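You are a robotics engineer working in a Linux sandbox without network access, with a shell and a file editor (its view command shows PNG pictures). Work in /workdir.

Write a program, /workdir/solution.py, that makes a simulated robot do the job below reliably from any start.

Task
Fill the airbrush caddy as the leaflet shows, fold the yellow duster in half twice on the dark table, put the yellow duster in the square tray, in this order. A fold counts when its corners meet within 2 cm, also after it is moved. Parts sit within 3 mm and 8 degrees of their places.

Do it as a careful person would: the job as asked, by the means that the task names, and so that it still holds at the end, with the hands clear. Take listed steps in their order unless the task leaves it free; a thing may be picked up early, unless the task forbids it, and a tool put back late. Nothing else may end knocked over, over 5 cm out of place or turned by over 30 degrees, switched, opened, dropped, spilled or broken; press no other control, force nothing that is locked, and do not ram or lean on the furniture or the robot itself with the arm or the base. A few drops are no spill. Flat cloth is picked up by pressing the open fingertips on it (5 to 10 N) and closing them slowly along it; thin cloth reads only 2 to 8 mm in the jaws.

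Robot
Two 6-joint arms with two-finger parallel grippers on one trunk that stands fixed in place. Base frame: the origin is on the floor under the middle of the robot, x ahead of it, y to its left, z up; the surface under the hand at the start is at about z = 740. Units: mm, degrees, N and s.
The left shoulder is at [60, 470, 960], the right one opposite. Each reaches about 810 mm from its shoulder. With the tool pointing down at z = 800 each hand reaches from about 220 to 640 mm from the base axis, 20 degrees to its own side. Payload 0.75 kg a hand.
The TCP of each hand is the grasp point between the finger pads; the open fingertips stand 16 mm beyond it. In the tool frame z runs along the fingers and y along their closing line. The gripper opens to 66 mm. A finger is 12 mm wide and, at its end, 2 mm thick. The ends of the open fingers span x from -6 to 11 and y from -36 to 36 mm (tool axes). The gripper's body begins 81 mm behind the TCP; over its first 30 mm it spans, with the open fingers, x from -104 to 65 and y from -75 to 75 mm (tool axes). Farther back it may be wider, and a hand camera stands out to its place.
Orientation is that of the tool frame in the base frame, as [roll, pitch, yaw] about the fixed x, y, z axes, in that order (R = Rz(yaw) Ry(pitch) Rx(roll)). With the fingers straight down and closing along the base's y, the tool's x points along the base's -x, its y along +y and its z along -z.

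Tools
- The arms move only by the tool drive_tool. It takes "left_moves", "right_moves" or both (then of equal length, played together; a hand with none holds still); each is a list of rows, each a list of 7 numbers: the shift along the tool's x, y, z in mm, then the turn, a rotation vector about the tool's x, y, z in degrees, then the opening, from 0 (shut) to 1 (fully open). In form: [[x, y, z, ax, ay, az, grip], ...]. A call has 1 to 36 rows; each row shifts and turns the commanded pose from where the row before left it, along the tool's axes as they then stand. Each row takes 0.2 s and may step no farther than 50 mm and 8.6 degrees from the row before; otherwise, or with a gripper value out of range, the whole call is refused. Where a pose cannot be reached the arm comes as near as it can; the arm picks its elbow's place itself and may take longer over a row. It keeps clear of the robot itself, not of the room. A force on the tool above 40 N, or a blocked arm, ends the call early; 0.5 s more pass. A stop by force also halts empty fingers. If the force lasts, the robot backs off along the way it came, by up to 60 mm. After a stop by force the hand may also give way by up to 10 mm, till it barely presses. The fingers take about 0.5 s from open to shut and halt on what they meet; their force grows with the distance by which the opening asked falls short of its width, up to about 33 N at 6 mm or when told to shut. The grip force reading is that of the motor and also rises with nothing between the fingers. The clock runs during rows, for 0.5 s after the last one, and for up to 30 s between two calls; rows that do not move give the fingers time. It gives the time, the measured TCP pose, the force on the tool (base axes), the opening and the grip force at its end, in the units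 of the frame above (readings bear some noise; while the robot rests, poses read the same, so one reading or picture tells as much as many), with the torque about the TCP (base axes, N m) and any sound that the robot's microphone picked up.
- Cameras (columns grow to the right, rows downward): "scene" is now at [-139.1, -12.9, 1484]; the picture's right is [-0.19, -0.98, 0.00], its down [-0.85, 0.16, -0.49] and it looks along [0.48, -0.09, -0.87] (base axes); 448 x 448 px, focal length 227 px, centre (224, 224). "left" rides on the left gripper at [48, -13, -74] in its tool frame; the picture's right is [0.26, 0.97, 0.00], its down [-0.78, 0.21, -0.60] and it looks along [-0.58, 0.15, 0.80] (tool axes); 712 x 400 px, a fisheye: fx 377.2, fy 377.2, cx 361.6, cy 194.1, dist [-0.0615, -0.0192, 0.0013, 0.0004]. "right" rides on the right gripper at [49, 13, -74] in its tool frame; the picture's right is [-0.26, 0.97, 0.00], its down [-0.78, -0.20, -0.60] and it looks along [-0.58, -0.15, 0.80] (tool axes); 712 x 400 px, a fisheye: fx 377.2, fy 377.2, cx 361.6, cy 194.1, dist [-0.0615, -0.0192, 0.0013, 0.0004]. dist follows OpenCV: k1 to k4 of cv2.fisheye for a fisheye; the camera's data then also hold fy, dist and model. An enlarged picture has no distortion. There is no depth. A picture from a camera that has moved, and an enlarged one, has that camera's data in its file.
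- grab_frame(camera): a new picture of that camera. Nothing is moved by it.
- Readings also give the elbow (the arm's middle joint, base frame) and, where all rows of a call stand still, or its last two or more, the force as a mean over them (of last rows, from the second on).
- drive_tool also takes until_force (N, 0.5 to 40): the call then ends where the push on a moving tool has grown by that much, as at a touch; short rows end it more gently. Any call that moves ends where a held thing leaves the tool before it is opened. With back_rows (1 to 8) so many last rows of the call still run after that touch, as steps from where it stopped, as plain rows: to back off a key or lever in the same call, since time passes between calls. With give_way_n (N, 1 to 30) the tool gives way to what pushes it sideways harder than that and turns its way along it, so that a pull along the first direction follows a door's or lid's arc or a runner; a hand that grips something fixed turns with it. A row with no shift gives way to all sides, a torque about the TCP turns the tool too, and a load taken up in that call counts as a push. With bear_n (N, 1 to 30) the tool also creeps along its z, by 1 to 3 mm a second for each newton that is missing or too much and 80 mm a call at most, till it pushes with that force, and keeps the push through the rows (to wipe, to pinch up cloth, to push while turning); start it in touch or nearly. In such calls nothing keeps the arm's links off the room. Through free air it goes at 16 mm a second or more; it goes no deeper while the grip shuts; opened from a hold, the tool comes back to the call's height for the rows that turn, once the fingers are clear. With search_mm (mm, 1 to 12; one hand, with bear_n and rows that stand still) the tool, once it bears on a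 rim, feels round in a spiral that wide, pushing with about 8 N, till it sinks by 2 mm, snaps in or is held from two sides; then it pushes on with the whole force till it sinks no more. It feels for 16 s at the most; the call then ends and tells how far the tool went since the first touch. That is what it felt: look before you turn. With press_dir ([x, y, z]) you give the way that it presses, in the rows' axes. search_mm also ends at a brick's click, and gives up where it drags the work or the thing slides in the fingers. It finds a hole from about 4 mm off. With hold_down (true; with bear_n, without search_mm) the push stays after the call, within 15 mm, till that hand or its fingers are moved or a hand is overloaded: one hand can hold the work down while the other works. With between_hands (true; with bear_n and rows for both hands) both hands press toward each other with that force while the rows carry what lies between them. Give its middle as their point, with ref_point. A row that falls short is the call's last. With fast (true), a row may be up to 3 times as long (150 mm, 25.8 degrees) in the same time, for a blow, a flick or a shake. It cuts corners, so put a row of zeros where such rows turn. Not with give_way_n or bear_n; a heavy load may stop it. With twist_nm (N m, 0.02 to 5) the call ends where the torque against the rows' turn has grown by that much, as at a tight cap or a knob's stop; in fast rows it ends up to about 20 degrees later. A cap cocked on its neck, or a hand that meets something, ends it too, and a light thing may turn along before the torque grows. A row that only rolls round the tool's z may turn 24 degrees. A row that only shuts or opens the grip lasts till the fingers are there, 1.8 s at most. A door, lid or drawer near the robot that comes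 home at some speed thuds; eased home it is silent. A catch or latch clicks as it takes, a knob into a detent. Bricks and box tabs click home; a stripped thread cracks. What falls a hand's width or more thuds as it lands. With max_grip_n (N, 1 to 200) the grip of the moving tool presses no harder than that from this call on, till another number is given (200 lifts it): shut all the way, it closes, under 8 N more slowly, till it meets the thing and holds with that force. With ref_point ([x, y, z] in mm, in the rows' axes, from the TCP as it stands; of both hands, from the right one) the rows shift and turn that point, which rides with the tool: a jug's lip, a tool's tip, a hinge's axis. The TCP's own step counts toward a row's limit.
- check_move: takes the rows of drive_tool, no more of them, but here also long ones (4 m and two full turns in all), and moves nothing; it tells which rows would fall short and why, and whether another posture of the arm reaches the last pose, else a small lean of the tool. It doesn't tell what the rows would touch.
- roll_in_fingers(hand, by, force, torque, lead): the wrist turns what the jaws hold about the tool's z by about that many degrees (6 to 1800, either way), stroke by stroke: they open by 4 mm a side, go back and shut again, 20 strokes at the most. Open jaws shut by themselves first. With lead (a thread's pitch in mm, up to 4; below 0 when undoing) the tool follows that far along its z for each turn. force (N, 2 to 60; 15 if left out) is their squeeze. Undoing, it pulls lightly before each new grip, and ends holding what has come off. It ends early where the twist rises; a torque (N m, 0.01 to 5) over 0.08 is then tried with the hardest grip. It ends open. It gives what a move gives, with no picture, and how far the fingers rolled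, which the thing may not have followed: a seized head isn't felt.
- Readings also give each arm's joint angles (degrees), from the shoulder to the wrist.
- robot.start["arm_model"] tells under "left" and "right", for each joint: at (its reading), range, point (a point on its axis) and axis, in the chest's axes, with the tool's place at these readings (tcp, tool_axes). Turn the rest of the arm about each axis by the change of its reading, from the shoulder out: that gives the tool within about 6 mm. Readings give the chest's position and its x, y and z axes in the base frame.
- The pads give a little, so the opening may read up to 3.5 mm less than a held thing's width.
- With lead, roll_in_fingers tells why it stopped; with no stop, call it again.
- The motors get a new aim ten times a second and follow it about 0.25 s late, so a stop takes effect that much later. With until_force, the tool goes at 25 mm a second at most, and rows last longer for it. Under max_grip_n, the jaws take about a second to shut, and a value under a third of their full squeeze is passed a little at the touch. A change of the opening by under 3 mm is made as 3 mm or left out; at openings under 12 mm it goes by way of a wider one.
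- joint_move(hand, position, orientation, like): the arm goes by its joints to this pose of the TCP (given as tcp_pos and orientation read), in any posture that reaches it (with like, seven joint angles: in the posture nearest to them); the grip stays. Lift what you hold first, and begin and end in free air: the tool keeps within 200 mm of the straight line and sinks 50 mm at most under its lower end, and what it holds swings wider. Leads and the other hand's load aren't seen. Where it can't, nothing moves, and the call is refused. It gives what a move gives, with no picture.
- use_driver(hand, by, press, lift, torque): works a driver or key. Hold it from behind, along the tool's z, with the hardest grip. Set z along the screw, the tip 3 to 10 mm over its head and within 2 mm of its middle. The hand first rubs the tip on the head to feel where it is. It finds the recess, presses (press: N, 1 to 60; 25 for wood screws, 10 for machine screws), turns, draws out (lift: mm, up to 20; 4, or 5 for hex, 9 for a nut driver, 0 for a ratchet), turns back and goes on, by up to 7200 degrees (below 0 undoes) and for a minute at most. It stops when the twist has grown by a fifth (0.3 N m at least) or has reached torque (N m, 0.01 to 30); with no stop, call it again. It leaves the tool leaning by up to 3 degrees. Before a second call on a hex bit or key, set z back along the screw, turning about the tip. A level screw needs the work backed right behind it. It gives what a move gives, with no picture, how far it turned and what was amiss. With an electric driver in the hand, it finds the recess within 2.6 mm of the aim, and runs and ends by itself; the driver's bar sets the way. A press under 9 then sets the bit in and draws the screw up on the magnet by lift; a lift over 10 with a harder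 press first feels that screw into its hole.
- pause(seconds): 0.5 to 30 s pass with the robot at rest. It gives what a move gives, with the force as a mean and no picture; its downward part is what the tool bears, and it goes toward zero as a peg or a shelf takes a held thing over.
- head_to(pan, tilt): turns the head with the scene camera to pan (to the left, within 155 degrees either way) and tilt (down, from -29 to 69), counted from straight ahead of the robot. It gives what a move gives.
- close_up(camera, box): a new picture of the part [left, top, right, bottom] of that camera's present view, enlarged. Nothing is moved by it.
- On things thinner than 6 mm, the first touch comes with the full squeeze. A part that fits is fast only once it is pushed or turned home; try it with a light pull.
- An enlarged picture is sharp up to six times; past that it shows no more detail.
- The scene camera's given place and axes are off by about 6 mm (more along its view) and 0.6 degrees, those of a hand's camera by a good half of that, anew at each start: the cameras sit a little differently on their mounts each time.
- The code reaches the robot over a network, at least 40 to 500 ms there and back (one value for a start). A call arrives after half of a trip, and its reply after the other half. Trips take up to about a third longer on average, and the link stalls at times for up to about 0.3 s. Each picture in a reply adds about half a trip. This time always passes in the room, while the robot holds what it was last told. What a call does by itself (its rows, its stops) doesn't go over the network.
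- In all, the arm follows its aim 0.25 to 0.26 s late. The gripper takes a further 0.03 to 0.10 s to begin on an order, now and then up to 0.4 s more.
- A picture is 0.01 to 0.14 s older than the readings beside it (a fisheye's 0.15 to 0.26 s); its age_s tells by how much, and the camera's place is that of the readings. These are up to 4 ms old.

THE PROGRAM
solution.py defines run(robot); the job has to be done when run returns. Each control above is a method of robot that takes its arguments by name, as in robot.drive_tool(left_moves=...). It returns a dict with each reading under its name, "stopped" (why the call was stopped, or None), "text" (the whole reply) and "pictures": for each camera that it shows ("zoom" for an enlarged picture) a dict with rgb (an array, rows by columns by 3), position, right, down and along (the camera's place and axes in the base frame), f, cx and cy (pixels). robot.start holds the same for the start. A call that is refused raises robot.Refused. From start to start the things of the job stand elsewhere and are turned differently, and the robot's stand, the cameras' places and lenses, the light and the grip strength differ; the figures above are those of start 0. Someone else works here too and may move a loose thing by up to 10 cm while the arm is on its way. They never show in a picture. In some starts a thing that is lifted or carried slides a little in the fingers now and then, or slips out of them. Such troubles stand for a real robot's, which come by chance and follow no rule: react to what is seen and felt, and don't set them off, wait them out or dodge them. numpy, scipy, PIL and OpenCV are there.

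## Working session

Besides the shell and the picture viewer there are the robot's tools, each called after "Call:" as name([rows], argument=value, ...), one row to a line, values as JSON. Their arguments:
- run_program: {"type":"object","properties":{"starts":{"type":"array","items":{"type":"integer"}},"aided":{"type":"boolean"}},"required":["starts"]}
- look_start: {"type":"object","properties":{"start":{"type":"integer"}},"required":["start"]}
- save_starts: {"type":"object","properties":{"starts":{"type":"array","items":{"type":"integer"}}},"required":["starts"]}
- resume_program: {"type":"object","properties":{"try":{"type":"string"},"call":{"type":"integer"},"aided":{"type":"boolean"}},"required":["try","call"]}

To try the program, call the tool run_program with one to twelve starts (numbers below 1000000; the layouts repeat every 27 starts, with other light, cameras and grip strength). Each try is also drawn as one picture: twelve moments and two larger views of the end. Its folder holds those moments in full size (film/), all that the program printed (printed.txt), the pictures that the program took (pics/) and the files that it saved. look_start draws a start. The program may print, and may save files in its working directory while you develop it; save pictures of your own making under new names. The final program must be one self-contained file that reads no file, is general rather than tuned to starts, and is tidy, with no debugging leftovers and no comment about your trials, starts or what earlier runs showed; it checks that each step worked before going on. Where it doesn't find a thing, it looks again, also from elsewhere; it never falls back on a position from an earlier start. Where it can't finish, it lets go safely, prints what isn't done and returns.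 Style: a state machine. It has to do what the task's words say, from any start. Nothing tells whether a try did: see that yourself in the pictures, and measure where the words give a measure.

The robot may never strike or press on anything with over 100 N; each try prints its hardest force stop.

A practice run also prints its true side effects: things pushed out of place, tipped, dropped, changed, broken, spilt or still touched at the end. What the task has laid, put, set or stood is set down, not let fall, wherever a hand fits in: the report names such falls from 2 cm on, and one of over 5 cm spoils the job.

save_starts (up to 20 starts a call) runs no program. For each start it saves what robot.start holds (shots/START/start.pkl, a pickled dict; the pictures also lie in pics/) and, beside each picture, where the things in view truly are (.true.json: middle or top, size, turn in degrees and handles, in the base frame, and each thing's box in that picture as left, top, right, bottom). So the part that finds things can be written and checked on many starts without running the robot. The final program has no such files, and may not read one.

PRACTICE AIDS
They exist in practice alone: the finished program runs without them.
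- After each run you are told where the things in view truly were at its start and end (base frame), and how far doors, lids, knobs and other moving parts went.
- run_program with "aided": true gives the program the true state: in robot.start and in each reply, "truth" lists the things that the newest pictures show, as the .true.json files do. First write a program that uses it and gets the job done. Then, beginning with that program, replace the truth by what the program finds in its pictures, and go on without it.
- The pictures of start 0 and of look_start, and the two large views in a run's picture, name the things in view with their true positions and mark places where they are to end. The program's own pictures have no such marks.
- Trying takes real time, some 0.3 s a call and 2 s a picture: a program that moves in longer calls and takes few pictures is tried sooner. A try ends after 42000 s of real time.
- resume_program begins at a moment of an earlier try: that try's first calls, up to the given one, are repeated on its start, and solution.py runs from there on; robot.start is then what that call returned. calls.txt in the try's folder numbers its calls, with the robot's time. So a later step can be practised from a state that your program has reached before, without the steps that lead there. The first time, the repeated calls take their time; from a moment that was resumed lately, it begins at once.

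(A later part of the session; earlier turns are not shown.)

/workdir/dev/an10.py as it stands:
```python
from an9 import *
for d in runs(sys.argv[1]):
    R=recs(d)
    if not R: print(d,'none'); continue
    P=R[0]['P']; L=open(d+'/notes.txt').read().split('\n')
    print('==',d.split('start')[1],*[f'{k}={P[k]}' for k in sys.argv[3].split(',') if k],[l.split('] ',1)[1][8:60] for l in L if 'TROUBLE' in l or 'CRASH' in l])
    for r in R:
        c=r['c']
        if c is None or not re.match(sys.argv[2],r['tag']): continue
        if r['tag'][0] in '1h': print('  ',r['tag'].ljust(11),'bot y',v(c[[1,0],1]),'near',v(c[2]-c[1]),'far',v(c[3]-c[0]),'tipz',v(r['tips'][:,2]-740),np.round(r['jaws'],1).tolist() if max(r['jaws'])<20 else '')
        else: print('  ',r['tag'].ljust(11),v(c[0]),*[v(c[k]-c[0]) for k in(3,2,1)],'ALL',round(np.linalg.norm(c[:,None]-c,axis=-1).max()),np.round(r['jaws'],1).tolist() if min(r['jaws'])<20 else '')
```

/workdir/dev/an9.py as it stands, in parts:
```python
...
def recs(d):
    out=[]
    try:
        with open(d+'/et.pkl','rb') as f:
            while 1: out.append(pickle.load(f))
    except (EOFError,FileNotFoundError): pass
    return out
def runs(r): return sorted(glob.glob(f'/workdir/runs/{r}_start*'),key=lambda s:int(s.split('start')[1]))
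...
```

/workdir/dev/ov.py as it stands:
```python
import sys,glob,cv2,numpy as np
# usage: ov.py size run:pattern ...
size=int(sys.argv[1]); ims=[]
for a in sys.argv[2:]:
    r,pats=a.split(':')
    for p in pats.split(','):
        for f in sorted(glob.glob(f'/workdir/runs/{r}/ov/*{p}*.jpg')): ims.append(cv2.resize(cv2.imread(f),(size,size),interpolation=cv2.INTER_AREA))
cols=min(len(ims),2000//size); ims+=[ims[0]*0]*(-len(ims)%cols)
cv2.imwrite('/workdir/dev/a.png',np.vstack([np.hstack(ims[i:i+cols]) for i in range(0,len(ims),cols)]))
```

```bash
cd /workdir/dev; python an10.py 029 '^(half|quarter|rumpled|stowed|2 (taken|risen|half down|laid|opened))$' stretch,lead 2>&1 | uniq | cut -c1-250
```

```text
== 2289 stretch=4 lead=(0, 18, 20, 0, 0) ['fold_again only one layer is in the fingers', 'fold_again only one layer is in the fingers', 'fold_again only one layer is in the fingers', 'fold_again a pose is out of reach', 'fold_again a pose is out of r
   half        bot y (-145,-143) near (5,-26,0) far (-1,-17,1) tipz (298,300) 
   2 taken     (537,-153,741) (-7,-24,1) (-217,-21,45) (-259,25,0) ALL 260 [1.8, 2.1]
   2 taken     (537,-153,741) (-7,-24,1) (-216,-21,45) (-259,25,0) ALL 260 [1.8, 2.1]
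   2 opened    (531,-156,741) (-7,-24,1) (-255,-17,0) (-260,16,0) ALL 260 
   half        bot y (-140,-156) near (5,-33,0) far (-7,-24,1) tipz (298,295) 
   2 taken     (535,-157,741) (-7,-24,1) (-219,-19,43) (-259,20,11) ALL 260 [1.8, 2.1]
   2 opened    (530,-161,741) (-11,-27,1) (-259,-9,0) (-260,22,0) ALL 261 
   half        bot y (-139,-161) near (1,-31,0) far (-11,-27,1) tipz (297,295) 
   2 taken     (532,-161,741) (-11,-27,1) (-221,-15,40) (-259,35,5) ALL 261 [2.1, 2.1]
   2 taken     (532,-161,741) (-11,-27,1) (-221,-15,40) (-259,35,4) ALL 261 [2.1, 2.1]
   2 opened    (528,-164,741) (-12,-29,1) (-259,-5,0) (-259,29,0) ALL 261 
   half        bot y (-135,-164) near (0,-34,0) far (-12,-29,1) tipz (299,294) 
   half        bot y (-135,-164) near (0,-34,0) far (-12,-29,1) tipz (294,293) 
== 2306 stretch=9 lead=(0, 18, 20, 0, 0) ['fold_again only one layer is in the fingers', 'fold_again only one layer is in the fingers', 'fold_again only one layer is in the fingers']
   half        bot y (-149,-144) near (2,-5,0) far (-5,0,2) tipz (300,301) 
   2 taken     (629,-143,741) (-5,-2,2) (-224,-1,53) (-259,9,4) ALL 259 [1.7, 8.1]
   2 opened    (626,-141,741) (-6,-3,2) (-260,-11,5) (-259,2,3) ALL 260 
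   half        bot y (-139,-141) near (-1,-13,2) far (-6,-3,2) tipz (298,297) 
   2 taken     (624,-143,741) (-8,-3,2) (-224,0,54) (-255,28,7) ALL 257 [2.2, 8.1]
   2 taken     (624,-143,741) (-8,-3,2) (-224,1,54) (-255,28,7) ALL 257 [2.2, 8.1]
   2 opened    (622,-143,741) (-7,-3,2) (-259,-8,12) (-260,12,0) ALL 260 
   half        bot y (-131,-143) near (1,-20,12) far (-7,-3,2) tipz (297,294) 
   2 taken     (626,-137,741) (-8,-4,2) (-226,-5,57) (-253,14,10) ALL 254 [2.2, 8.1]
   2 opened    (625,-137,741) (-8,-4,2) (-261,-14,9) (-255,5,3) ALL 262 
   half        bot y (-132,-137) near (-6,-19,6) far (-8,-4,2) tipz (298,295) 
   2 taken     (622,-131,741) (-7,-4,2) (-221,-12,41) (-221,14,44) ALL 226 [2.5, 2.2]
   2 risen     (345,-68,742) (5,-50,31) (10,-52,265) (-30,63,203) ALL 270 [2.5, 2.2]
   2 half down (399,-62,741) (36,-48,12) (143,-51,120) (107,52,59) ALL 194 [2.5, 2.2]
   2 laid      (402,-66,741) (42,-45,12) (59,-33,32) (85,63,2) ALL 117 [2.5, 2.2]
   2 opened    (402,-66,741) (42,-50,8) (47,-50,10) (86,64,2) ALL 122 
   rumpled     (402,-66,741) (42,-50,8) (47,-50,10) (86,64,2) ALL 122 
== 2348 stretch=4 lead=(0, 24, 28, 0, 0) ['fold_again only one layer is in the fingers', 'fold_again only one layer is in the fingers']
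   half        bot y (-152,-145) near (2,-4,0) far (-4,-6,2) tipz (303,303) 
   2 taken     (645,-142,741) (-5,-7,2) (-224,-8,38) (-259,2,5) ALL 259 [1.8, 7.6]
   2 opened    (640,-138,741) (-5,-9,1) (-254,-18,0) (-259,-7,0) ALL 259 
   half        bot y (-145,-138) near (5,-11,0) far (-5,-9,1) tipz (299,298) 
   2 taken     (642,-132,741) (-5,-7,2) (-225,-18,42) (-258,-2,4) ALL 258 [1.8, 8.5]
   2 opened    (637,-130,741) (-6,-8,2) (-257,-25,0) (-257,-9,2) ALL 258 
   half        bot y (-139,-130) near (0,-16,-2) far (-6,-8,2) tipz (300,296) 
   2 taken     (637,-127,741) (-5,-7,2) (-223,-24,39) (-225,-2,44) ALL 229 [2.3, 2.3]
   2 risen     (376,-131,761) (24,-11,21) (-7,3,250) (-8,26,254) ALL 255 [2.3, 2.3]
   2 half down (412,-112,741) (49,-39,8) (148,1,119) (146,23,125) ALL 194 [2.3, 2.3]
   2 laid      (409,-111,741) (48,-41,8) (19,-7,29) (18,16,33) ALL 69 [2.3, 2.3]
   2 opened    (409,-111,741) (47,-40,8) (-1,-6,0) (2,9,4) ALL 67 
   quarter     (409,-111,741) (47,-40,8) (-1,-6,0) (2,9,4) ALL 67 
   stowed      (478,-289,745) (-36,-33,7) (-14,-13,0) (7,-5,2) ALL 52 
== 2354 stretch=9 lead=(0, 24, 28, 0, 0) []
   half        bot y (-138,-132) near (14,-12,0) far (5,8,2) tipz (301,302) 
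   2 taken     (617,-121,741) (2,6,2) (-210,-21,53) (-217,-12,38) ALL 223 [3.2, 4.0]
   2 risen     (360,-117,788) (4,0,1) (3,-8,249) (-2,1,234) ALL 249 [3.2, 4.0]
   2 half down (436,-103,756) (14,2,-5) (122,-15,111) (120,-4,96) ALL 166 [3.2, 4.0]
   2 laid      (433,-104,741) (15,-6,14) (28,-8,44) (22,2,29) ALL 53 [3.2, 4.0]
   2 opened    (433,-104,741) (14,-8,12) (-4,-9,14) (-8,7,0) ALL 29 
   quarter     (433,-104,741) (14,-8,12) (-4,-9,14) (-8,7,0) ALL 29 
   stowed      (448,-240,745) (-13,-17,5) (-8,7,8) (6,13,0) ALL 36 
== 2383 stretch=4 lead=(0, 18, 20, 0, 0) ['fold_again only one layer is in the fingers', 'fold_again only one layer is in the fingers', 'fold_again only one layer is in the fingers', 'fold_again the move was stopped: stopped in row 6 (l', 'fold_again
   half        bot y (-144,-148) near (9,-15,0) far (2,1,1) tipz (299,300) 
   2 taken     (570,-120,741) (1,2,1) (-218,-34,59) (-255,15,2) ALL 256 [2.9, 2.1]
   2 opened    (564,-126,741) (0,1,2) (-251,-29,12) (-258,1,0) ALL 258 
   half        bot y (-125,-126) near (7,-30,12) far (0,1,2) tipz (302,296) 
   2 taken     (551,-117,741) (0,1,2) (-201,-27,61) (-254,21,6) ALL 255 [3.2, 2.1]
   2 opened    (547,-117,741) (0,1,2) (-251,-29,9) (-258,-2,-2) ALL 258 
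   half        bot y (-119,-117) near (7,-27,11) far (0,1,2) tipz (297,296) 
   2 taken     (525,-140,741) (-1,-2,1) (-183,-3,54) (-250,61,-1) ALL 257 [2.3, 1.9]
   2 opened    (521,-136,741) (1,-3,1) (-236,-7,-14) (-233,29,-33) ALL 239 
   half        bot y (-107,-136) near (-2,-36,19) far (1,-3,1) tipz (299,298) 
   half        bot y (-120,-134) near (-7,-25,7) far (-3,-7,1) tipz (296,295) 
   2 taken     (495,-127,741) (-5,-9,0) (-184,-18,10) (-194,10,0) ALL 194 [2.7, 2.7]
   2 taken     (495,-127,741) (-5,-9,0) (-183,-18,10) (-194,10,0) ALL 194 [2.7, 2.7]
   2 opened    (487,-126,741) (-3,-8,0) (-196,-15,-62) (-189,5,-64) ALL 206 
== 2411 stretch=9 lead=(0, 18, 20, 0, 0) ['fold_again only one layer is in the fingers']
   half        bot y (-98,-86) near (-7,-5,0) far (-16,-13,1) tipz (302,302) 
   2 taken     (645,-74,741) (-15,-24,2) (-227,-16,55) (-257,-11,16) ALL 258 [1.7, 8.9]
   2 opened    (636,-66,741) (-15,-25,2) (-265,-35,4) (-258,-20,2) ALL 267 
   half        bot y (-86,-66) near (-7,-15,2) far (-15,-25,2) tipz (299,300) 
   2 taken     (635,-51,741) (-17,-29,2) (-225,-37,48) (-225,-24,46) ALL 233 [3.4, 2.5]
   2 risen     (367,-56,770) (12,-37,25) (0,-35,251) (-1,-22,250) ALL 253 [3.4, 2.5]
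   2 half down (433,-40,741) (43,-49,12) (128,-40,126) (127,-26,126) ALL 184 [3.4, 2.5]
   2 laid      (430,-40,741) (41,-50,11) (19,-38,38) (19,-25,36) ALL 66 [3.4, 2.5]
   2 opened    (430,-30,741) (38,-56,11) (-21,-26,0) (-11,-19,5) ALL 69 
   quarter     (430,-30,741) (38,-56,10) (-20,-31,0) (-11,-20,4) ALL 68 
   stowed      (490,-196,745) (-39,-40,8) (-35,9,0) (-24,1,4) ALL 56 
== 2442 stretch=4 lead=(0, 24, 28, 0, 0) []
   half        bot y (-144,-144) near (8,-14,0) far (1,-1,1) tipz (302,301) 
   2 taken     (548,-140,741) (1,-2,1) (-215,-19,47) (-221,-1,38) ALL 225 [1.8, 3.5]
   2 risen     (285,-150,785) (2,0,2) (2,22,238) (-5,40,229) ALL 239 [1.8, 3.5]
   2 half down (342,-158,741) (48,13,12) (140,37,124) (134,55,115) ALL 191 [1.8, 3.5]
   2 laid      (329,-157,741) (50,8,11) (31,-5,37) (26,14,27) ALL 52 [1.8, 3.5]
   2 opened    (329,-157,741) (51,4,6) (6,-7,8) (2,20,2) ALL 52 
   rumpled     (329,-157,741) (51,4,6) (6,-7,8) (2,20,2) ALL 52 
== 2473 stretch=9 lead=(0, 24, 28, 0, 0) ['fold_again only one layer is in the fingers', 'fold_again only one layer is in the fingers']
   half        bot y (-149,-143) near (-1,-7,0) far (-9,-12,0) tipz (301,301) 
   2 taken     (573,-137,741) (-9,-11,0) (-223,-12,57) (-259,0,3) ALL 259 [1.9, 8.4]
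   2 taken     (573,-137,741) (-9,-11,0) (-222,-12,57) (-259,0,3) ALL 259 [1.9, 8.4]
   2 opened    (573,-137,741) (-9,-11,0) (-261,-21,6) (-257,-5,2) ALL 262 
   half        bot y (-142,-137) near (-4,-16,4) far (-9,-11,0) tipz (299,296) 
   2 taken     (566,-130,741) (-10,-13,0) (-214,-18,51) (-259,3,2) ALL 259 [1.9, 1.9]
   2 opened    (560,-121,741) (-9,-13,0) (-255,-29,13) (-258,-13,2) ALL 258 
   half        bot y (-134,-121) near (3,-16,11) far (-9,-13,0) tipz (299,297) 
   2 taken     (557,-100,741) (-8,-13,0) (-213,-40,64) (-235,-10,28) ALL 237 [2.7, 1.9]
   2 risen     (289,-52,748) (17,-62,20) (20,-85,274) (-42,-4,217) ALL 288 [2.7, 1.9]
   2 half down (348,-41,741) (33,-49,16) (147,-78,147) (91,5,88) ALL 222 [2.7, 1.9]
   2 laid      (346,-42,741) (35,-50,16) (39,-78,52) (66,29,19) ALL 115 [2.7, 1.9]
   2 opened    (347,-42,741) (32,-56,5) (9,-83,6) (66,28,19) ALL 125 
   quarter     (347,-42,741) (32,-56,5) (9,-83,6) (66,28,19) ALL 125 
   stowed      (442,-325,745) (-52,-43,0) (-78,-35,1) (43,-63,5) ALL 124 
== 2494 stretch=4 lead=(0, 18, 20, 0, 0) ['fill the fingers do not get round the brass hose cou']
   half        bot y (-149,-145) near (8,-13,0) far (-1,-3,2) tipz (301,301) 
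   2 taken     (634,-132,741) (-1,-5,2) (-220,-26,38) (-217,-7,40) ALL 225 [1.7, 1.7]
   2 risen     (370,-121,753) (-3,-13,9) (-2,-27,258) (-4,-8,259) ALL 259 [1.7, 1.7]
   2 half down (400,-119,741) (21,-15,13) (162,-19,118) (158,0,120) ALL 201 [1.7, 1.7]
   2 laid      (402,-120,741) (21,-15,12) (17,-9,28) (22,10,30) ALL 39 [1.7, 1.7]
   2 opened    (402,-120,741) (21,-14,13) (5,-1,6) (-3,20,6) ALL 42 
   quarter     (402,-120,741) (21,-14,13) (5,-1,6) (-3,20,6) ALL 42 
   stowed      (459,-340,745) (-12,-16,11) (1,-9,5) (18,3,8) ALL 36 
== 2530 stretch=9 lead=(0, 18, 20, 0, 0) ['fold_again only one layer is in the fingers', 'fold_again only one layer is in the fingers', 'stow the hands do not reach the duster', 'stow the hands do not reach the duster', 'stow the hands do not reach t
   half        bot y (-156,-147) near (9,-12,0) far (2,6,4) tipz (303,305) 
   2 taken     (631,-138,741) (-1,-4,1) (-220,-17,53) (-257,4,0) ALL 257 [1.9, 2.0]
   2 opened    (624,-128,741) (-2,-4,1) (-249,-34,13) (-257,-11,0) ALL 257 
   half        bot y (-139,-128) near (8,-23,13) far (-2,-4,1) tipz (297,297) 
   2 taken     (618,-112,741) (1,-1,2) (-201,-40,64) (-254,17,0) ALL 256 [3.1, 1.9]
   2 opened    (617,-112,741) (3,-1,2) (-248,-44,3) (-259,-8,0) ALL 262 
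   half        bot y (-120,-112) near (11,-36,3) far (3,-1,2) tipz (300,297) 
   2 taken     (619,-100,741) (3,-1,1) (-213,-45,41) (-254,-9,28) ALL 259 [2.4, 8.3]
   2 risen     (351,-74,755) (19,-48,21) (23,-57,255) (-3,79,203) ALL 262 [2.4, 8.3]
   2 half down (406,-60,741) (34,-45,12) (158,-41,121) (123,88,75) ALL 203 [2.4, 8.3]
   2 laid      (411,-64,741) (40,-41,12) (61,-26,29) (74,101,15) ALL 146 [2.4, 8.5]
   2 opened    (411,-63,741) (40,-42,12) (17,-30,0) (75,100,13) ALL 146 
   quarter     (411,-63,741) (40,-42,12) (17,-30,0) (75,100,13) ALL 146 
== 2563 stretch=4 lead=(0, 24, 28, 0, 0) ['fold_again only one layer is in the fingers', 'fold_again only one layer is in the fingers', 'fold_again only one layer is in the fingers', 'fold_again only one layer is in the fingers', 'fold_again only one
   half        bot y (-147,-150) near (8,-13,0) far (1,3,3) tipz (303,301) 
   2 taken     (574,-133,741) (1,4,3) (-219,-18,38) (-258,8,0) ALL 259 [9.0, 9.3]
   2 opened    (572,-134,741) (-1,0,2) (-252,-24,0) (-259,0,0) ALL 259 
   half        bot y (-134,-134) near (7,-24,0) far (-1,0,2) tipz (299,296) 
   2 taken     (577,-128,741) (-1,-1,1) (-223,-28,42) (-258,13,0) ALL 258 [3.1, 2.5]
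   2 opened    (570,-127,741) (0,-2,0) (-246,-30,0) (-256,0,0) ALL 256 
   half        bot y (-127,-127) near (10,-30,0) far (0,-2,0) tipz (298,296) 
   2 taken     (575,-125,741) (-1,-2,0) (-213,-28,42) (-255,17,0) ALL 256 [2.8, 2.2]
   2 opened    (575,-125,741) (-1,-2,0) (-244,-30,0) (-258,-2,0) ALL 258 
   half        bot y (-127,-125) near (14,-28,0) far (-1,-2,0) tipz (298,298) 
   2 taken     (577,-120,741) (-1,-2,0) (-210,-32,42) (-256,13,0) ALL 256 [3.7, 2.5]
   2 opened    (574,-122,741) (-3,-4,0) (-242,-31,0) (-258,-5,0) ALL 258 
   half        bot y (-127,-122) near (16,-26,0) far (-3,-4,0) tipz (300,297) 
   2 taken     (572,-115,741) (-3,-4,0) (-207,-34,40) (-255,10,0) ALL 255 [3.4, 2.8]
   2 opened    (571,-116,741) (-2,-4,0) (-240,-36,0) (-258,-11,0) ALL 258 
== 2583 stretch=9 lead=(0, 24, 28, 0, 0) ['fold_again only one layer is in the fingers', 'fold_again only one layer is in the fingers', 'fold_again only one layer is in the fingers', 'fold_again the hands do not reach the duster', 'fold_again the han
   half        bot y (-96,-98) near (11,-12,0) far (4,10,3) tipz (300,301) 
   2 taken     (551,-71,741) (3,10,3) (-226,-33,28) (-255,-4,0) ALL 258 [8.3, 1.6]
   2 opened    (549,-73,741) (3,10,3) (-247,-37,0) (-255,-15,0) ALL 259 
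   half        bot y (-88,-73) near (8,-22,0) far (3,10,3) tipz (299,298) 
   2 taken     (549,-59,741) (3,9,3) (-214,-47,43) (-258,5,0) ALL 261 [4.0, 1.6]
   2 opened    (545,-52,741) (4,9,3) (-241,-55,0) (-257,-18,0) ALL 262 
   half        bot y (-70,-52) near (16,-37,0) far (4,9,3) tipz (299,298) 
   2 taken     (536,-45,741) (2,9,3) (-193,-53,46) (-256,-9,6) ALL 259 [2.6, 1.6]
   2 taken     (536,-45,741) (2,9,3) (-193,-53,47) (-256,-8,6) ALL 259 [2.6, 1.6]
   2 opened    (532,-42,741) (3,9,3) (-235,-64,1) (-255,-32,0) ALL 261 
   half        bot y (-74,-42) near (20,-32,1) far (3,9,3) tipz (299,296) 
   half        bot y (-74,-42) near (20,-32,1) far (3,9,3) tipz (297,295) 
```

```bash
cd /workdir/dev; python ov.py 400 029_start2442:c_half,c_2_risen,c_2_half_down,c_2_at_66,c_rumpled 029_start2354:c_half,c_2_risen,c_2_half_down,c_2_at_66,c_quarter 029_start2494:c_half,c_2_risen,c_2_half_down,c_2_at_66,c_quarter 029_start2348:c_2_risen,c_2_half_down,c_2_at_66,c_quarter,c_stowed; python an10.py 029 '^1 (turned|half down|at 66|at 40|laid|opened)$' stretch,lead 2>&1 | uniq | cut -c1-100
```

```text
== 2289 stretch=4 lead=(0, 18, 20, 0, 0) ['fold_again only one layer is in the fingers', 'fold_again
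   1 turned    bot y (-187,-179) near (15,-3,222) far (11,1,237) tipz (261,256) [1.8, 2.1]
   1 half down bot y (-138,-145) near (7,108,103) far (1,122,112) tipz (108,111) [1.8, 2.1]
   1 at 66     bot y (-140,-144) near (3,45,61) far (-1,73,70) tipz (67,70) [1.8, 2.1]
   1 at 40     bot y (-140,-144) near (5,17,37) far (0,51,42) tipz (41,42) [1.8, 2.1]
   1 laid      bot y (-145,-142) near (8,-2,21) far (5,24,24) tipz (24,25) [1.8, 2.1]
   1 opened    bot y (-145,-143) near (5,-26,0) far (-1,-17,1) tipz (43,29) 
== 2306 stretch=9 lead=(0, 18, 20, 0, 0) ['fold_again only one layer is in the fingers', 'fold_again
   1 turned    bot y (-168,-166) near (-3,-3,237) far (-14,-6,236) tipz (252,254) [2.8, 2.2]
   1 half down bot y (-149,-139) near (-3,131,115) far (-12,116,113) tipz (116,111) [2.8, 2.2]
   1 at 66     bot y (-144,-145) near (1,63,68) far (-5,73,73) tipz (70,70) [2.8, 2.2]
   1 at 40     bot y (-144,-145) near (0,38,42) far (-5,50,44) tipz (43,41) [2.8, 2.2]
   1 laid      bot y (-149,-144) near (2,18,21) far (-1,23,25) tipz (21,23) [2.8, 2.2]
   1 opened    bot y (-149,-144) near (2,-5,0) far (-5,0,2) tipz (44,33) 
== 2348 stretch=4 lead=(0, 24, 28, 0, 0) ['fold_again only one layer is in the fingers', 'fold_again
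   1 turned    bot y (-167,-168) near (1,-10,236) far (-6,-9,236) tipz (259,255) [2.1, 2.5]
   1 half down bot y (-155,-140) near (-5,132,117) far (-15,114,111) tipz (118,110) [2.1, 2.5]
   1 at 66     bot y (-150,-146) near (-5,58,69) far (-10,67,73) tipz (71,70) [2.1, 2.5]
   1 at 40     bot y (-150,-146) near (-3,32,39) far (-8,42,47) tipz (41,45) [2.1, 2.5]
   1 laid      bot y (-152,-145) near (0,19,18) far (-5,25,28) tipz (20,25) [2.1, 2.5]
   1 opened    bot y (-152,-145) near (2,-4,0) far (-4,-6,2) tipz (39,46) 
== 2354 stretch=9 lead=(0, 24, 28, 0, 0) []
   1 turned    bot y (-165,-160) near (-2,-1,235) far (-9,-7,236) tipz (257,257) [2.0, 2.2]
   1 half down bot y (-139,-130) near (-4,127,113) far (-12,114,113) tipz (114,111) [2.0, 2.2]
   1 at 66     bot y (-136,-133) near (-4,56,68) far (-8,70,73) tipz (69,70) [2.0, 2.2]
   1 at 40     bot y (-137,-133) near (-1,29,44) far (-6,42,42) tipz (45,40) [2.0, 2.2]
   1 laid      bot y (-139,-131) near (1,16,24) far (-1,24,27) tipz (25,24) [1.8, 2.2]
   1 opened    bot y (-138,-132) near (14,-12,0) far (5,8,2) tipz (50,37) 
== 2383 stretch=4 lead=(0, 18, 20, 0, 0) ['fold_again only one layer is in the fingers', 'fold_again
   1 turned    bot y (-170,-178) near (-4,-1,237) far (-10,4,237) tipz (253,258) [2.1, 2.5]
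   1 half down bot y (-140,-148) near (4,118,112) far (-2,125,111) tipz (111,110) [2.1, 2.5]
   1 at 66     bot y (-140,-148) near (2,54,70) far (-2,74,69) tipz (69,68) [2.1, 2.5]
   1 at 40     bot y (-140,-148) near (6,28,47) far (2,47,46) tipz (46,45) [2.1, 2.5]
   1 laid      bot y (-144,-148) near (5,10,24) far (2,24,23) tipz (23,23) [2.1, 2.5]
   1 opened    bot y (-144,-148) near (9,-15,0) far (2,1,1) tipz (42,32) 
== 2411 stretch=9 lead=(0, 18, 20, 0, 0) ['fold_again only one layer is in the fingers']
   1 turned    bot y (-125,-120) near (-2,2,236) far (-8,-5,232) tipz (260,259) [2.3, 2.5]
   1 half down bot y (-102,-80) near (-12,132,111) far (-20,108,111) tipz (111,109) [2.1, 2.3]
   1 at 66     bot y (-97,-86) near (-8,63,70) far (-13,72,72) tipz (71,68) [2.1, 2.5]
   1 at 40     bot y (-97,-86) near (-8,38,42) far (-13,49,48) tipz (43,44) [2.1, 2.5]
   1 laid      bot y (-98,-86) near (-4,16,24) far (-7,22,26) tipz (24,23) [2.1, 2.5]
   1 opened    bot y (-98,-86) near (-7,-5,0) far (-16,-13,1) tipz (42,48) 
== 2442 stretch=4 lead=(0, 24, 28, 0, 0) []
   1 turned    bot y (-167,-170) near (-3,0,237) far (-7,0,237) tipz (254,260) [2.4, 2.4]
   1 half down bot y (-142,-144) near (2,126,112) far (-6,126,112) tipz (112,111) [2.4, 2.4]
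   1 at 66     bot y (-142,-144) near (2,57,71) far (-2,68,71) tipz (71,70) [2.4, 2.4]
   1 at 40     bot y (-142,-144) near (1,32,43) far (-3,42,37) tipz (43,37) [2.1, 2.4]
   1 laid      bot y (-145,-144) near (2,16,25) far (0,26,23) tipz (25,23) [2.1, 2.4]
   1 opened    bot y (-144,-144) near (8,-14,0) far (1,-1,1) tipz (41,31) 
== 2473 stretch=9 lead=(0, 24, 28, 0, 0) ['fold_again only one layer is in the fingers', 'fold_again
   1 turned    bot y (-174,-169) near (8,1,236) far (0,-5,237) tipz (261,252) [2.3, 2.3]
   1 half down bot y (-149,-140) near (-4,130,110) far (-15,119,110) tipz (110,109) [2.3, 2.3]
   1 at 66     bot y (-148,-143) near (-4,62,66) far (-6,68,72) tipz (67,70) [2.3, 2.3]
   1 at 40     bot y (-148,-143) near (-1,31,44) far (-5,39,41) tipz (44,39) [2.3, 2.3]
   1 laid      bot y (-149,-143) near (0,14,24) far (-1,27,25) tipz (24,23) [2.3, 2.3]
   1 opened    bot y (-149,-143) near (-1,-7,0) far (-9,-12,0) tipz (45,44) 
== 2494 stretch=4 lead=(0, 18, 20, 0, 0) ['fill the fingers do not get round the brass hose cou']
   1 turned    bot y (-178,-173) near (1,-2,235) far (-7,-5,236) tipz (259,257) [2.5, 2.5]
   1 half down bot y (-148,-143) near (-1,122,114) far (-9,116,112) tipz (114,110) [2.2, 2.5]
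   1 at 66     bot y (-145,-147) near (-3,55,71) far (-10,72,68) tipz (71,65) [2.2, 2.5]
   1 at 40     bot y (-145,-147) near (-1,29,44) far (-5,50,48) tipz (44,45) [2.2, 2.5]
   1 laid      bot y (-149,-145) near (3,11,22) far (-1,23,27) tipz (23,24) [2.2, 2.5]
   1 opened    bot y (-149,-145) near (8,-13,0) far (-1,-3,2) tipz (49,39) 
== 2530 stretch=9 lead=(0, 18, 20, 0, 0) ['fold_again only one layer is in the fingers', 'fold_again
   1 turned    bot y (-177,-174) near (0,0,238) far (-8,-3,236) tipz (260,259) [2.7, 2.2]
   1 half down bot y (-153,-144) near (-4,131,112) far (-13,120,111) tipz (113,110) [2.7, 2.2]
   1 at 66     bot y (-150,-149) near (-2,65,67) far (-4,74,73) tipz (69,70) [2.7, 2.2]
   1 at 40     bot y (-150,-148) near (-5,39,41) far (-7,48,41) tipz (42,39) [2.7, 2.0]
   1 laid      bot y (-156,-147) near (0,21,24) far (-1,25,24) tipz (24,23) [2.7, 2.0]
   1 opened    bot y (-156,-147) near (9,-12,0) far (2,6,4) tipz (47,39) 
== 2563 stretch=4 lead=(0, 24, 28, 0, 0) ['fold_again only one layer is in the fingers', 'fold_again
   1 turned    bot y (-173,-174) near (-4,2,238) far (-10,1,238) tipz (252,256) [2.5, 2.8]
   1 half down bot y (-151,-145) near (0,131,112) far (-7,125,108) tipz (113,107) [2.5, 2.8]
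   1 at 66     bot y (-147,-150) near (2,56,72) far (-3,67,71) tipz (72,69) [2.2, 2.8]
   1 at 40     bot y (-147,-150) near (2,33,43) far (-2,42,41) tipz (43,41) [2.2, 2.8]
   1 laid      bot y (-147,-150) near (3,16,23) far (1,26,26) tipz (23,26) [2.2, 2.8]
   1 opened    bot y (-147,-150) near (8,-13,0) far (1,3,3) tipz (42,43) 
== 2583 stretch=9 lead=(0, 24, 28, 0, 0) ['fold_again only one layer is in the fingers', 'fold_again
   1 turned    bot y (-109,-116) near (-5,-13,236) far (-9,-4,237) tipz (254,260) [2.0, 2.3]
   1 half down bot y (-97,-96) near (0,126,110) far (-8,125,110) tipz (112,111) [2.0, 2.3]
   1 at 66     bot y (-95,-98) near (1,56,68) far (-1,69,71) tipz (70,71) [2.0, 2.3]
   1 at 40     bot y (-95,-98) near (3,31,43) far (1,40,39) tipz (45,38) [2.0, 2.3]
   1 laid      bot y (-97,-98) near (3,14,22) far (2,25,23) tipz (23,23) [2.0, 2.3]
   1 opened    bot y (-96,-98) near (11,-12,0) far (4,10,3) tipz (33,40) 
```

View /workdir/dev/a.png

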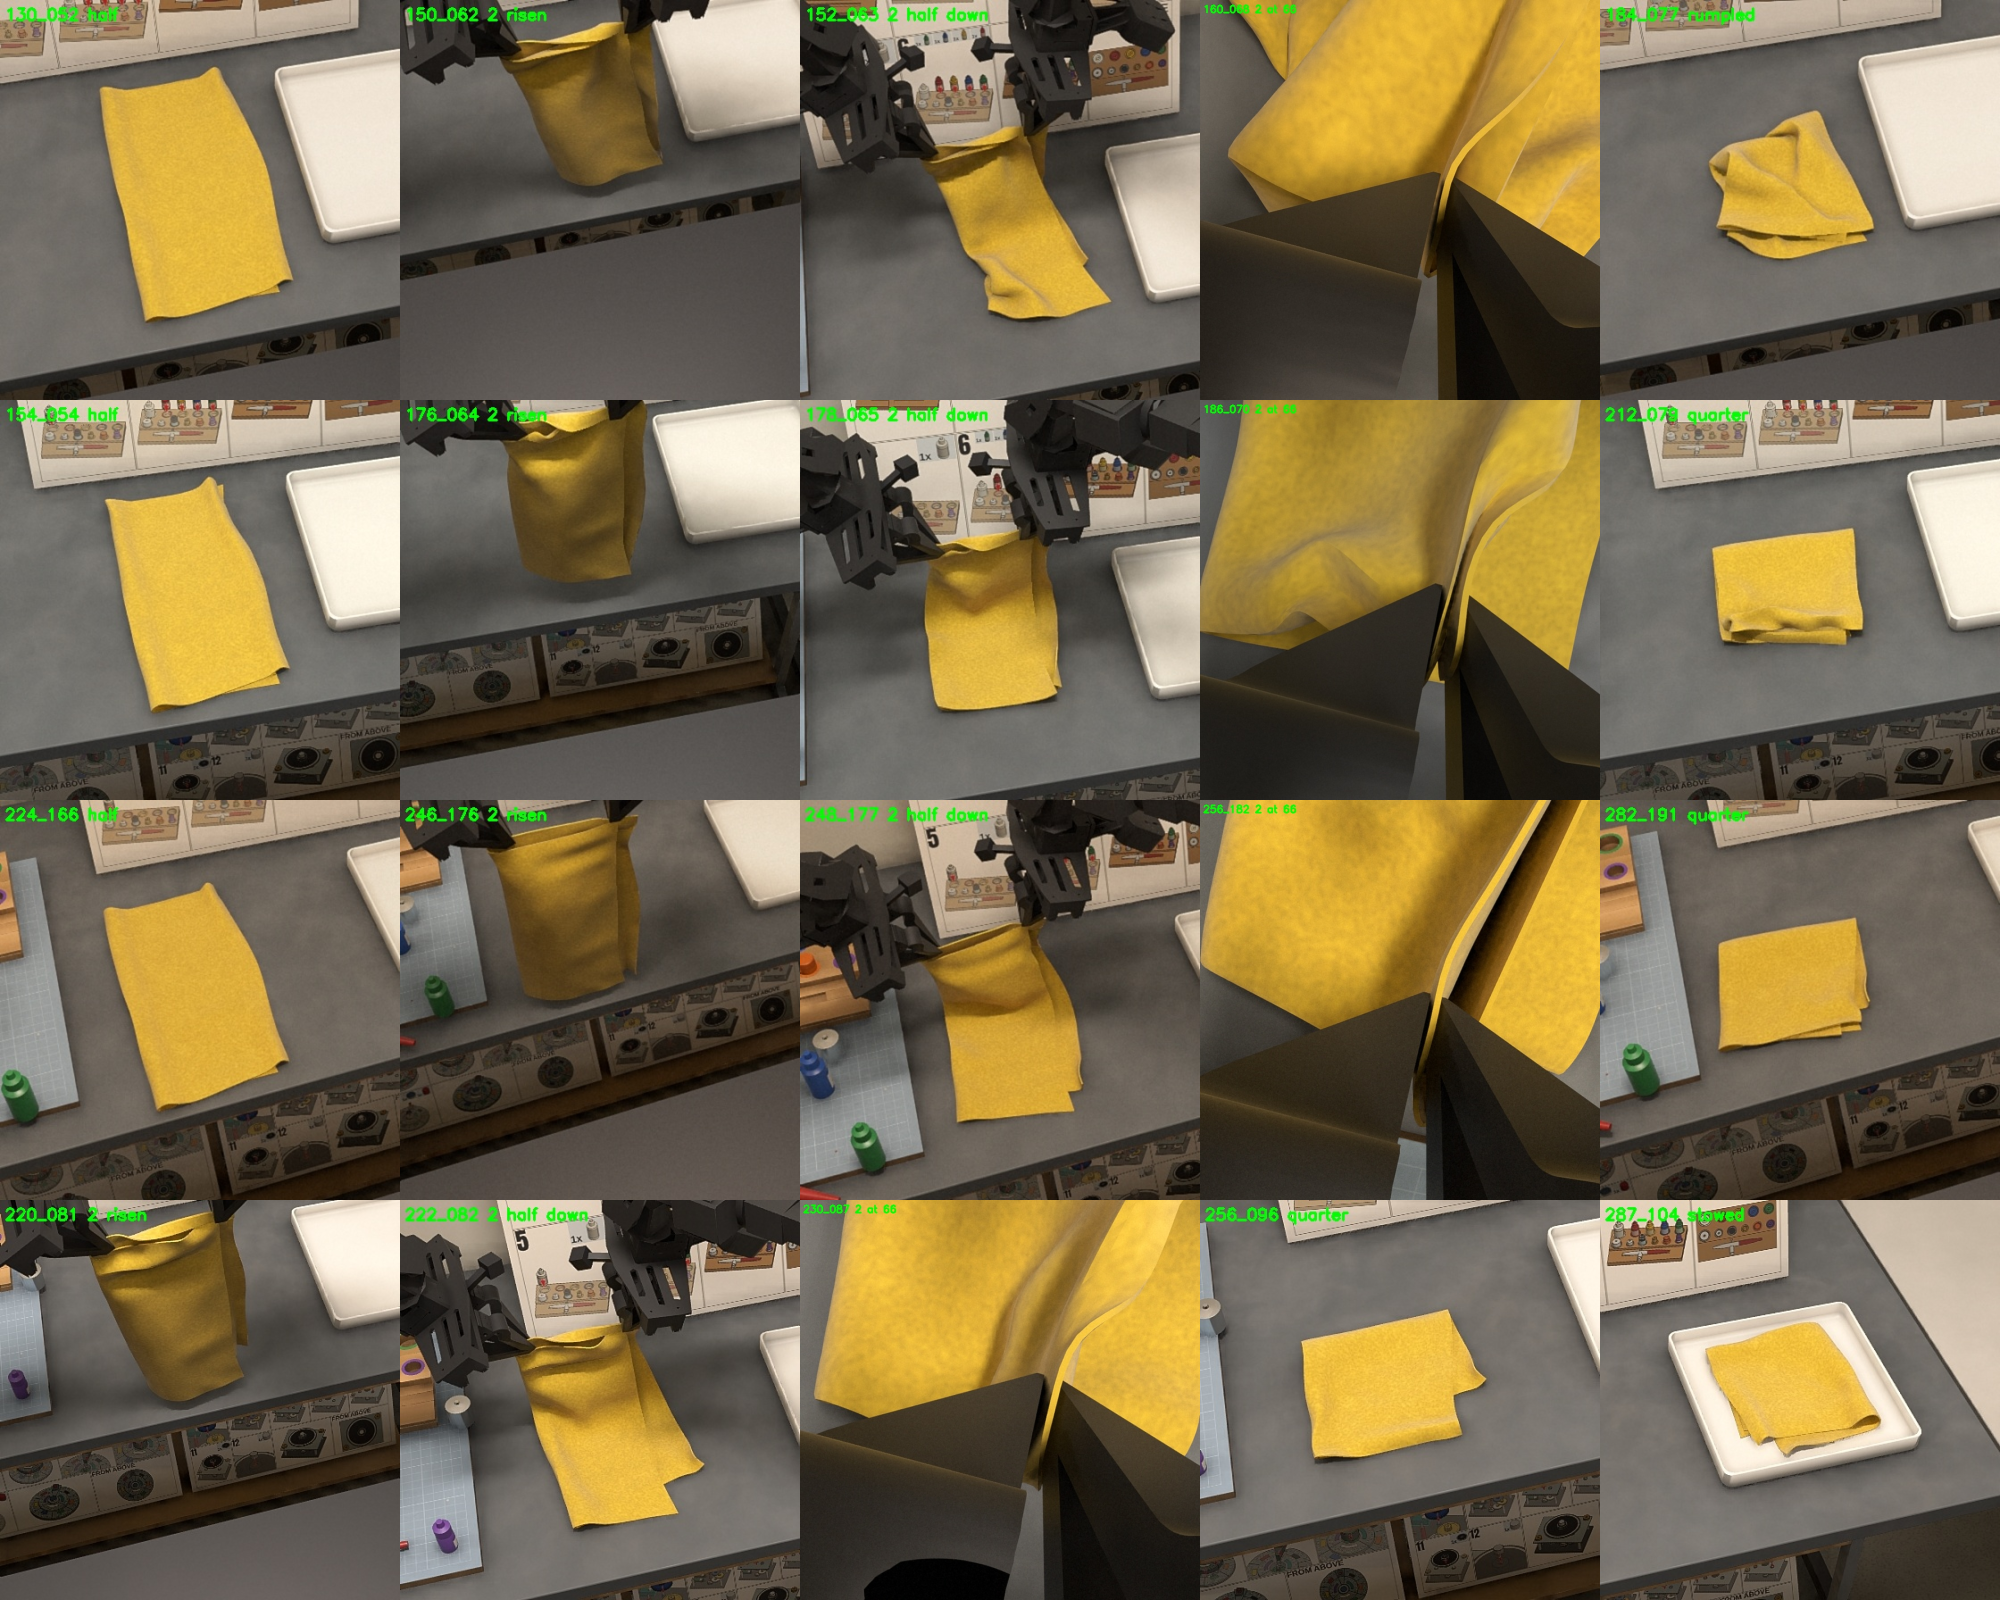

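```bash
cd /workdir/dev; ls -d src_*; python - <<'E'
from an9 import *
import collections
for r in range(12,28):
    vals=collections.defaultdict(set); n=0
    for d in runs(f'{r:03d}'):
        R=recs(d)
        if R and isinstance(R[0],dict) and 'P' in R[0]:
            n+=1
            for k,x in R[0]['P'].items(): vals[k].add(str(x).replace(' ',''))
    print(r,n,{k:sorted(x) for k,x in vals.items() if len(x)>1 or k in('inset','opening','gap')})
E
sed -n '/def fold(/,$p' src_026/70_cloth.py | head -5; grep -n "def " src_026/70_cloth.py
```

```text
src_026
src_028
src_before_026
12 0 {}
13 0 {}
14 0 {}
15 0 {}
16 0 {}
17 0 {}
18 0 {}
19 12 {'gap': ['5'], 'opening': ['(0,34,40,0,50)', '(0,34,46,0,50)', '(0,40,40,0,50)', '(0,40,46,0,50)', '(0,46,40,0,50)', '(0,46,46,0,50)'], 'inset': ['(0,13,17,0,0)'], 'follow': ['0', '1'], 'flip': ['False', 'True'], 'stow': ['1', '2']}
20 12 {'gap': ['5'], 'opening': ['(0,32,34,0,44)', '(0,38,40,0,44)'], 'inset': ['(0,13,18,0,0)'], 'slope': ['0.5', '0.65', '0.8'], 'stretch': ['2', '6'], 'iron': ['-2', '-4'], 'pat': ['0', '1'], 'share': ['0.5', '0.7']}
21 12 {'gap': ['5'], 'opening': ['(0,35,38,0,44)', '(0,35,44,0,44)'], 'tilt': ['(0,2,12,0,8)', '(0,2,7,0,8)', '(0,2,9,0,8)'], 'inset': ['(0,13,16,0,0)', '(0,13,22,0,0)'], 'wedge': ['(0,False,True)', '(0,True,False)', '(0,True,True)'], 'room': ['16', '36'], 'cameras': ['-1', '1']}
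22 1 {'gap': ['(0,5,-4,0,5)'], 'opening': ['(0,35,36,0,44)'], 'inset': ['(0,13,20,0,0)']}
23 10 {'gap': ['(0,5,-3,0,5)', '(0,5,-5,0,5)'], 'opening': ['(0,35,32,0,44)', '(0,35,37,0,44)'], 'inset': ['(0,13,17,0,0)', '(0,13,23,0,0)']}
24 0 {}
25 0 {}
26 8 {'gap': ['(0,5,5,0,5)'], 'rise': ['((0,0),(1.2,0),(2,5),(0,0),(6,0))', '((0,0),(1.2,0),(3,4.5),(0,0),(6,0))', '((0,0),(1.2,0),(3,6.5),(0,0),(6,0))', '((0,0),(1.2,0),(4,6),(0,0),(6,0))'], 'opening': ['(0,35,37,0,44)'], 'inset': ['(0,13,18,0,0)'], 'drop': ['14', '9'], 'push': ['0', '10']}
27 12 {'gap': ['(0,5,5,0,5)'], 'opening': ['(0,35,37,0,44)'], 'inset': ['(0,13,18,0,0)']}
7:def judged(under): return under  # dev
8:def probe(*a): pass  # dev
12:def tips_at(rotation, point):
19:def tips(arm):
23:def at_height(points, height):
34:    def __init__(self, world, sides, ahead, leans, layers, cameras=1):
43:    def across(self):
47:    def outward(self):
51:    def poses(self):
55:    def points(self):
58:    def reverse(self):
62:    def stance(self, points, tilt=0, play=20):
87:    def through(self, stances, pace=0.4, opening=None, free=True):
99:    def way_to(self, start, end, turned=0, play=20):
109:    def go(self, *waypoints, turned=0, play=20, pace=0.4):
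116:    def settle(self, points, within=2):
119:    def check_hold(self):
123:    def standing(self, T, point, opening, finger=1):
130:    def footing(self, edges):
136:    def edge_seen(self, arm, edge, outward):
150:    def take(self, points):
170:    def left_behind(self, arm, outward):
177:    def pressing(self, arm, poses):
180:    def scoop(self, starts):
203:    def over(self, corners, short, height):
208:    def corners_seen(self, corners, within):
221:    def lay_on(self, corners, radius):
247:    def flatten(self, corners):
267:    def let_go(self):
277:    def slide(self, start, shift):
285:    def leave(self):
291:def fold_once(world, left, right):
314:def fold_again(world, left, right):
335:def stow(world, left, right):
```

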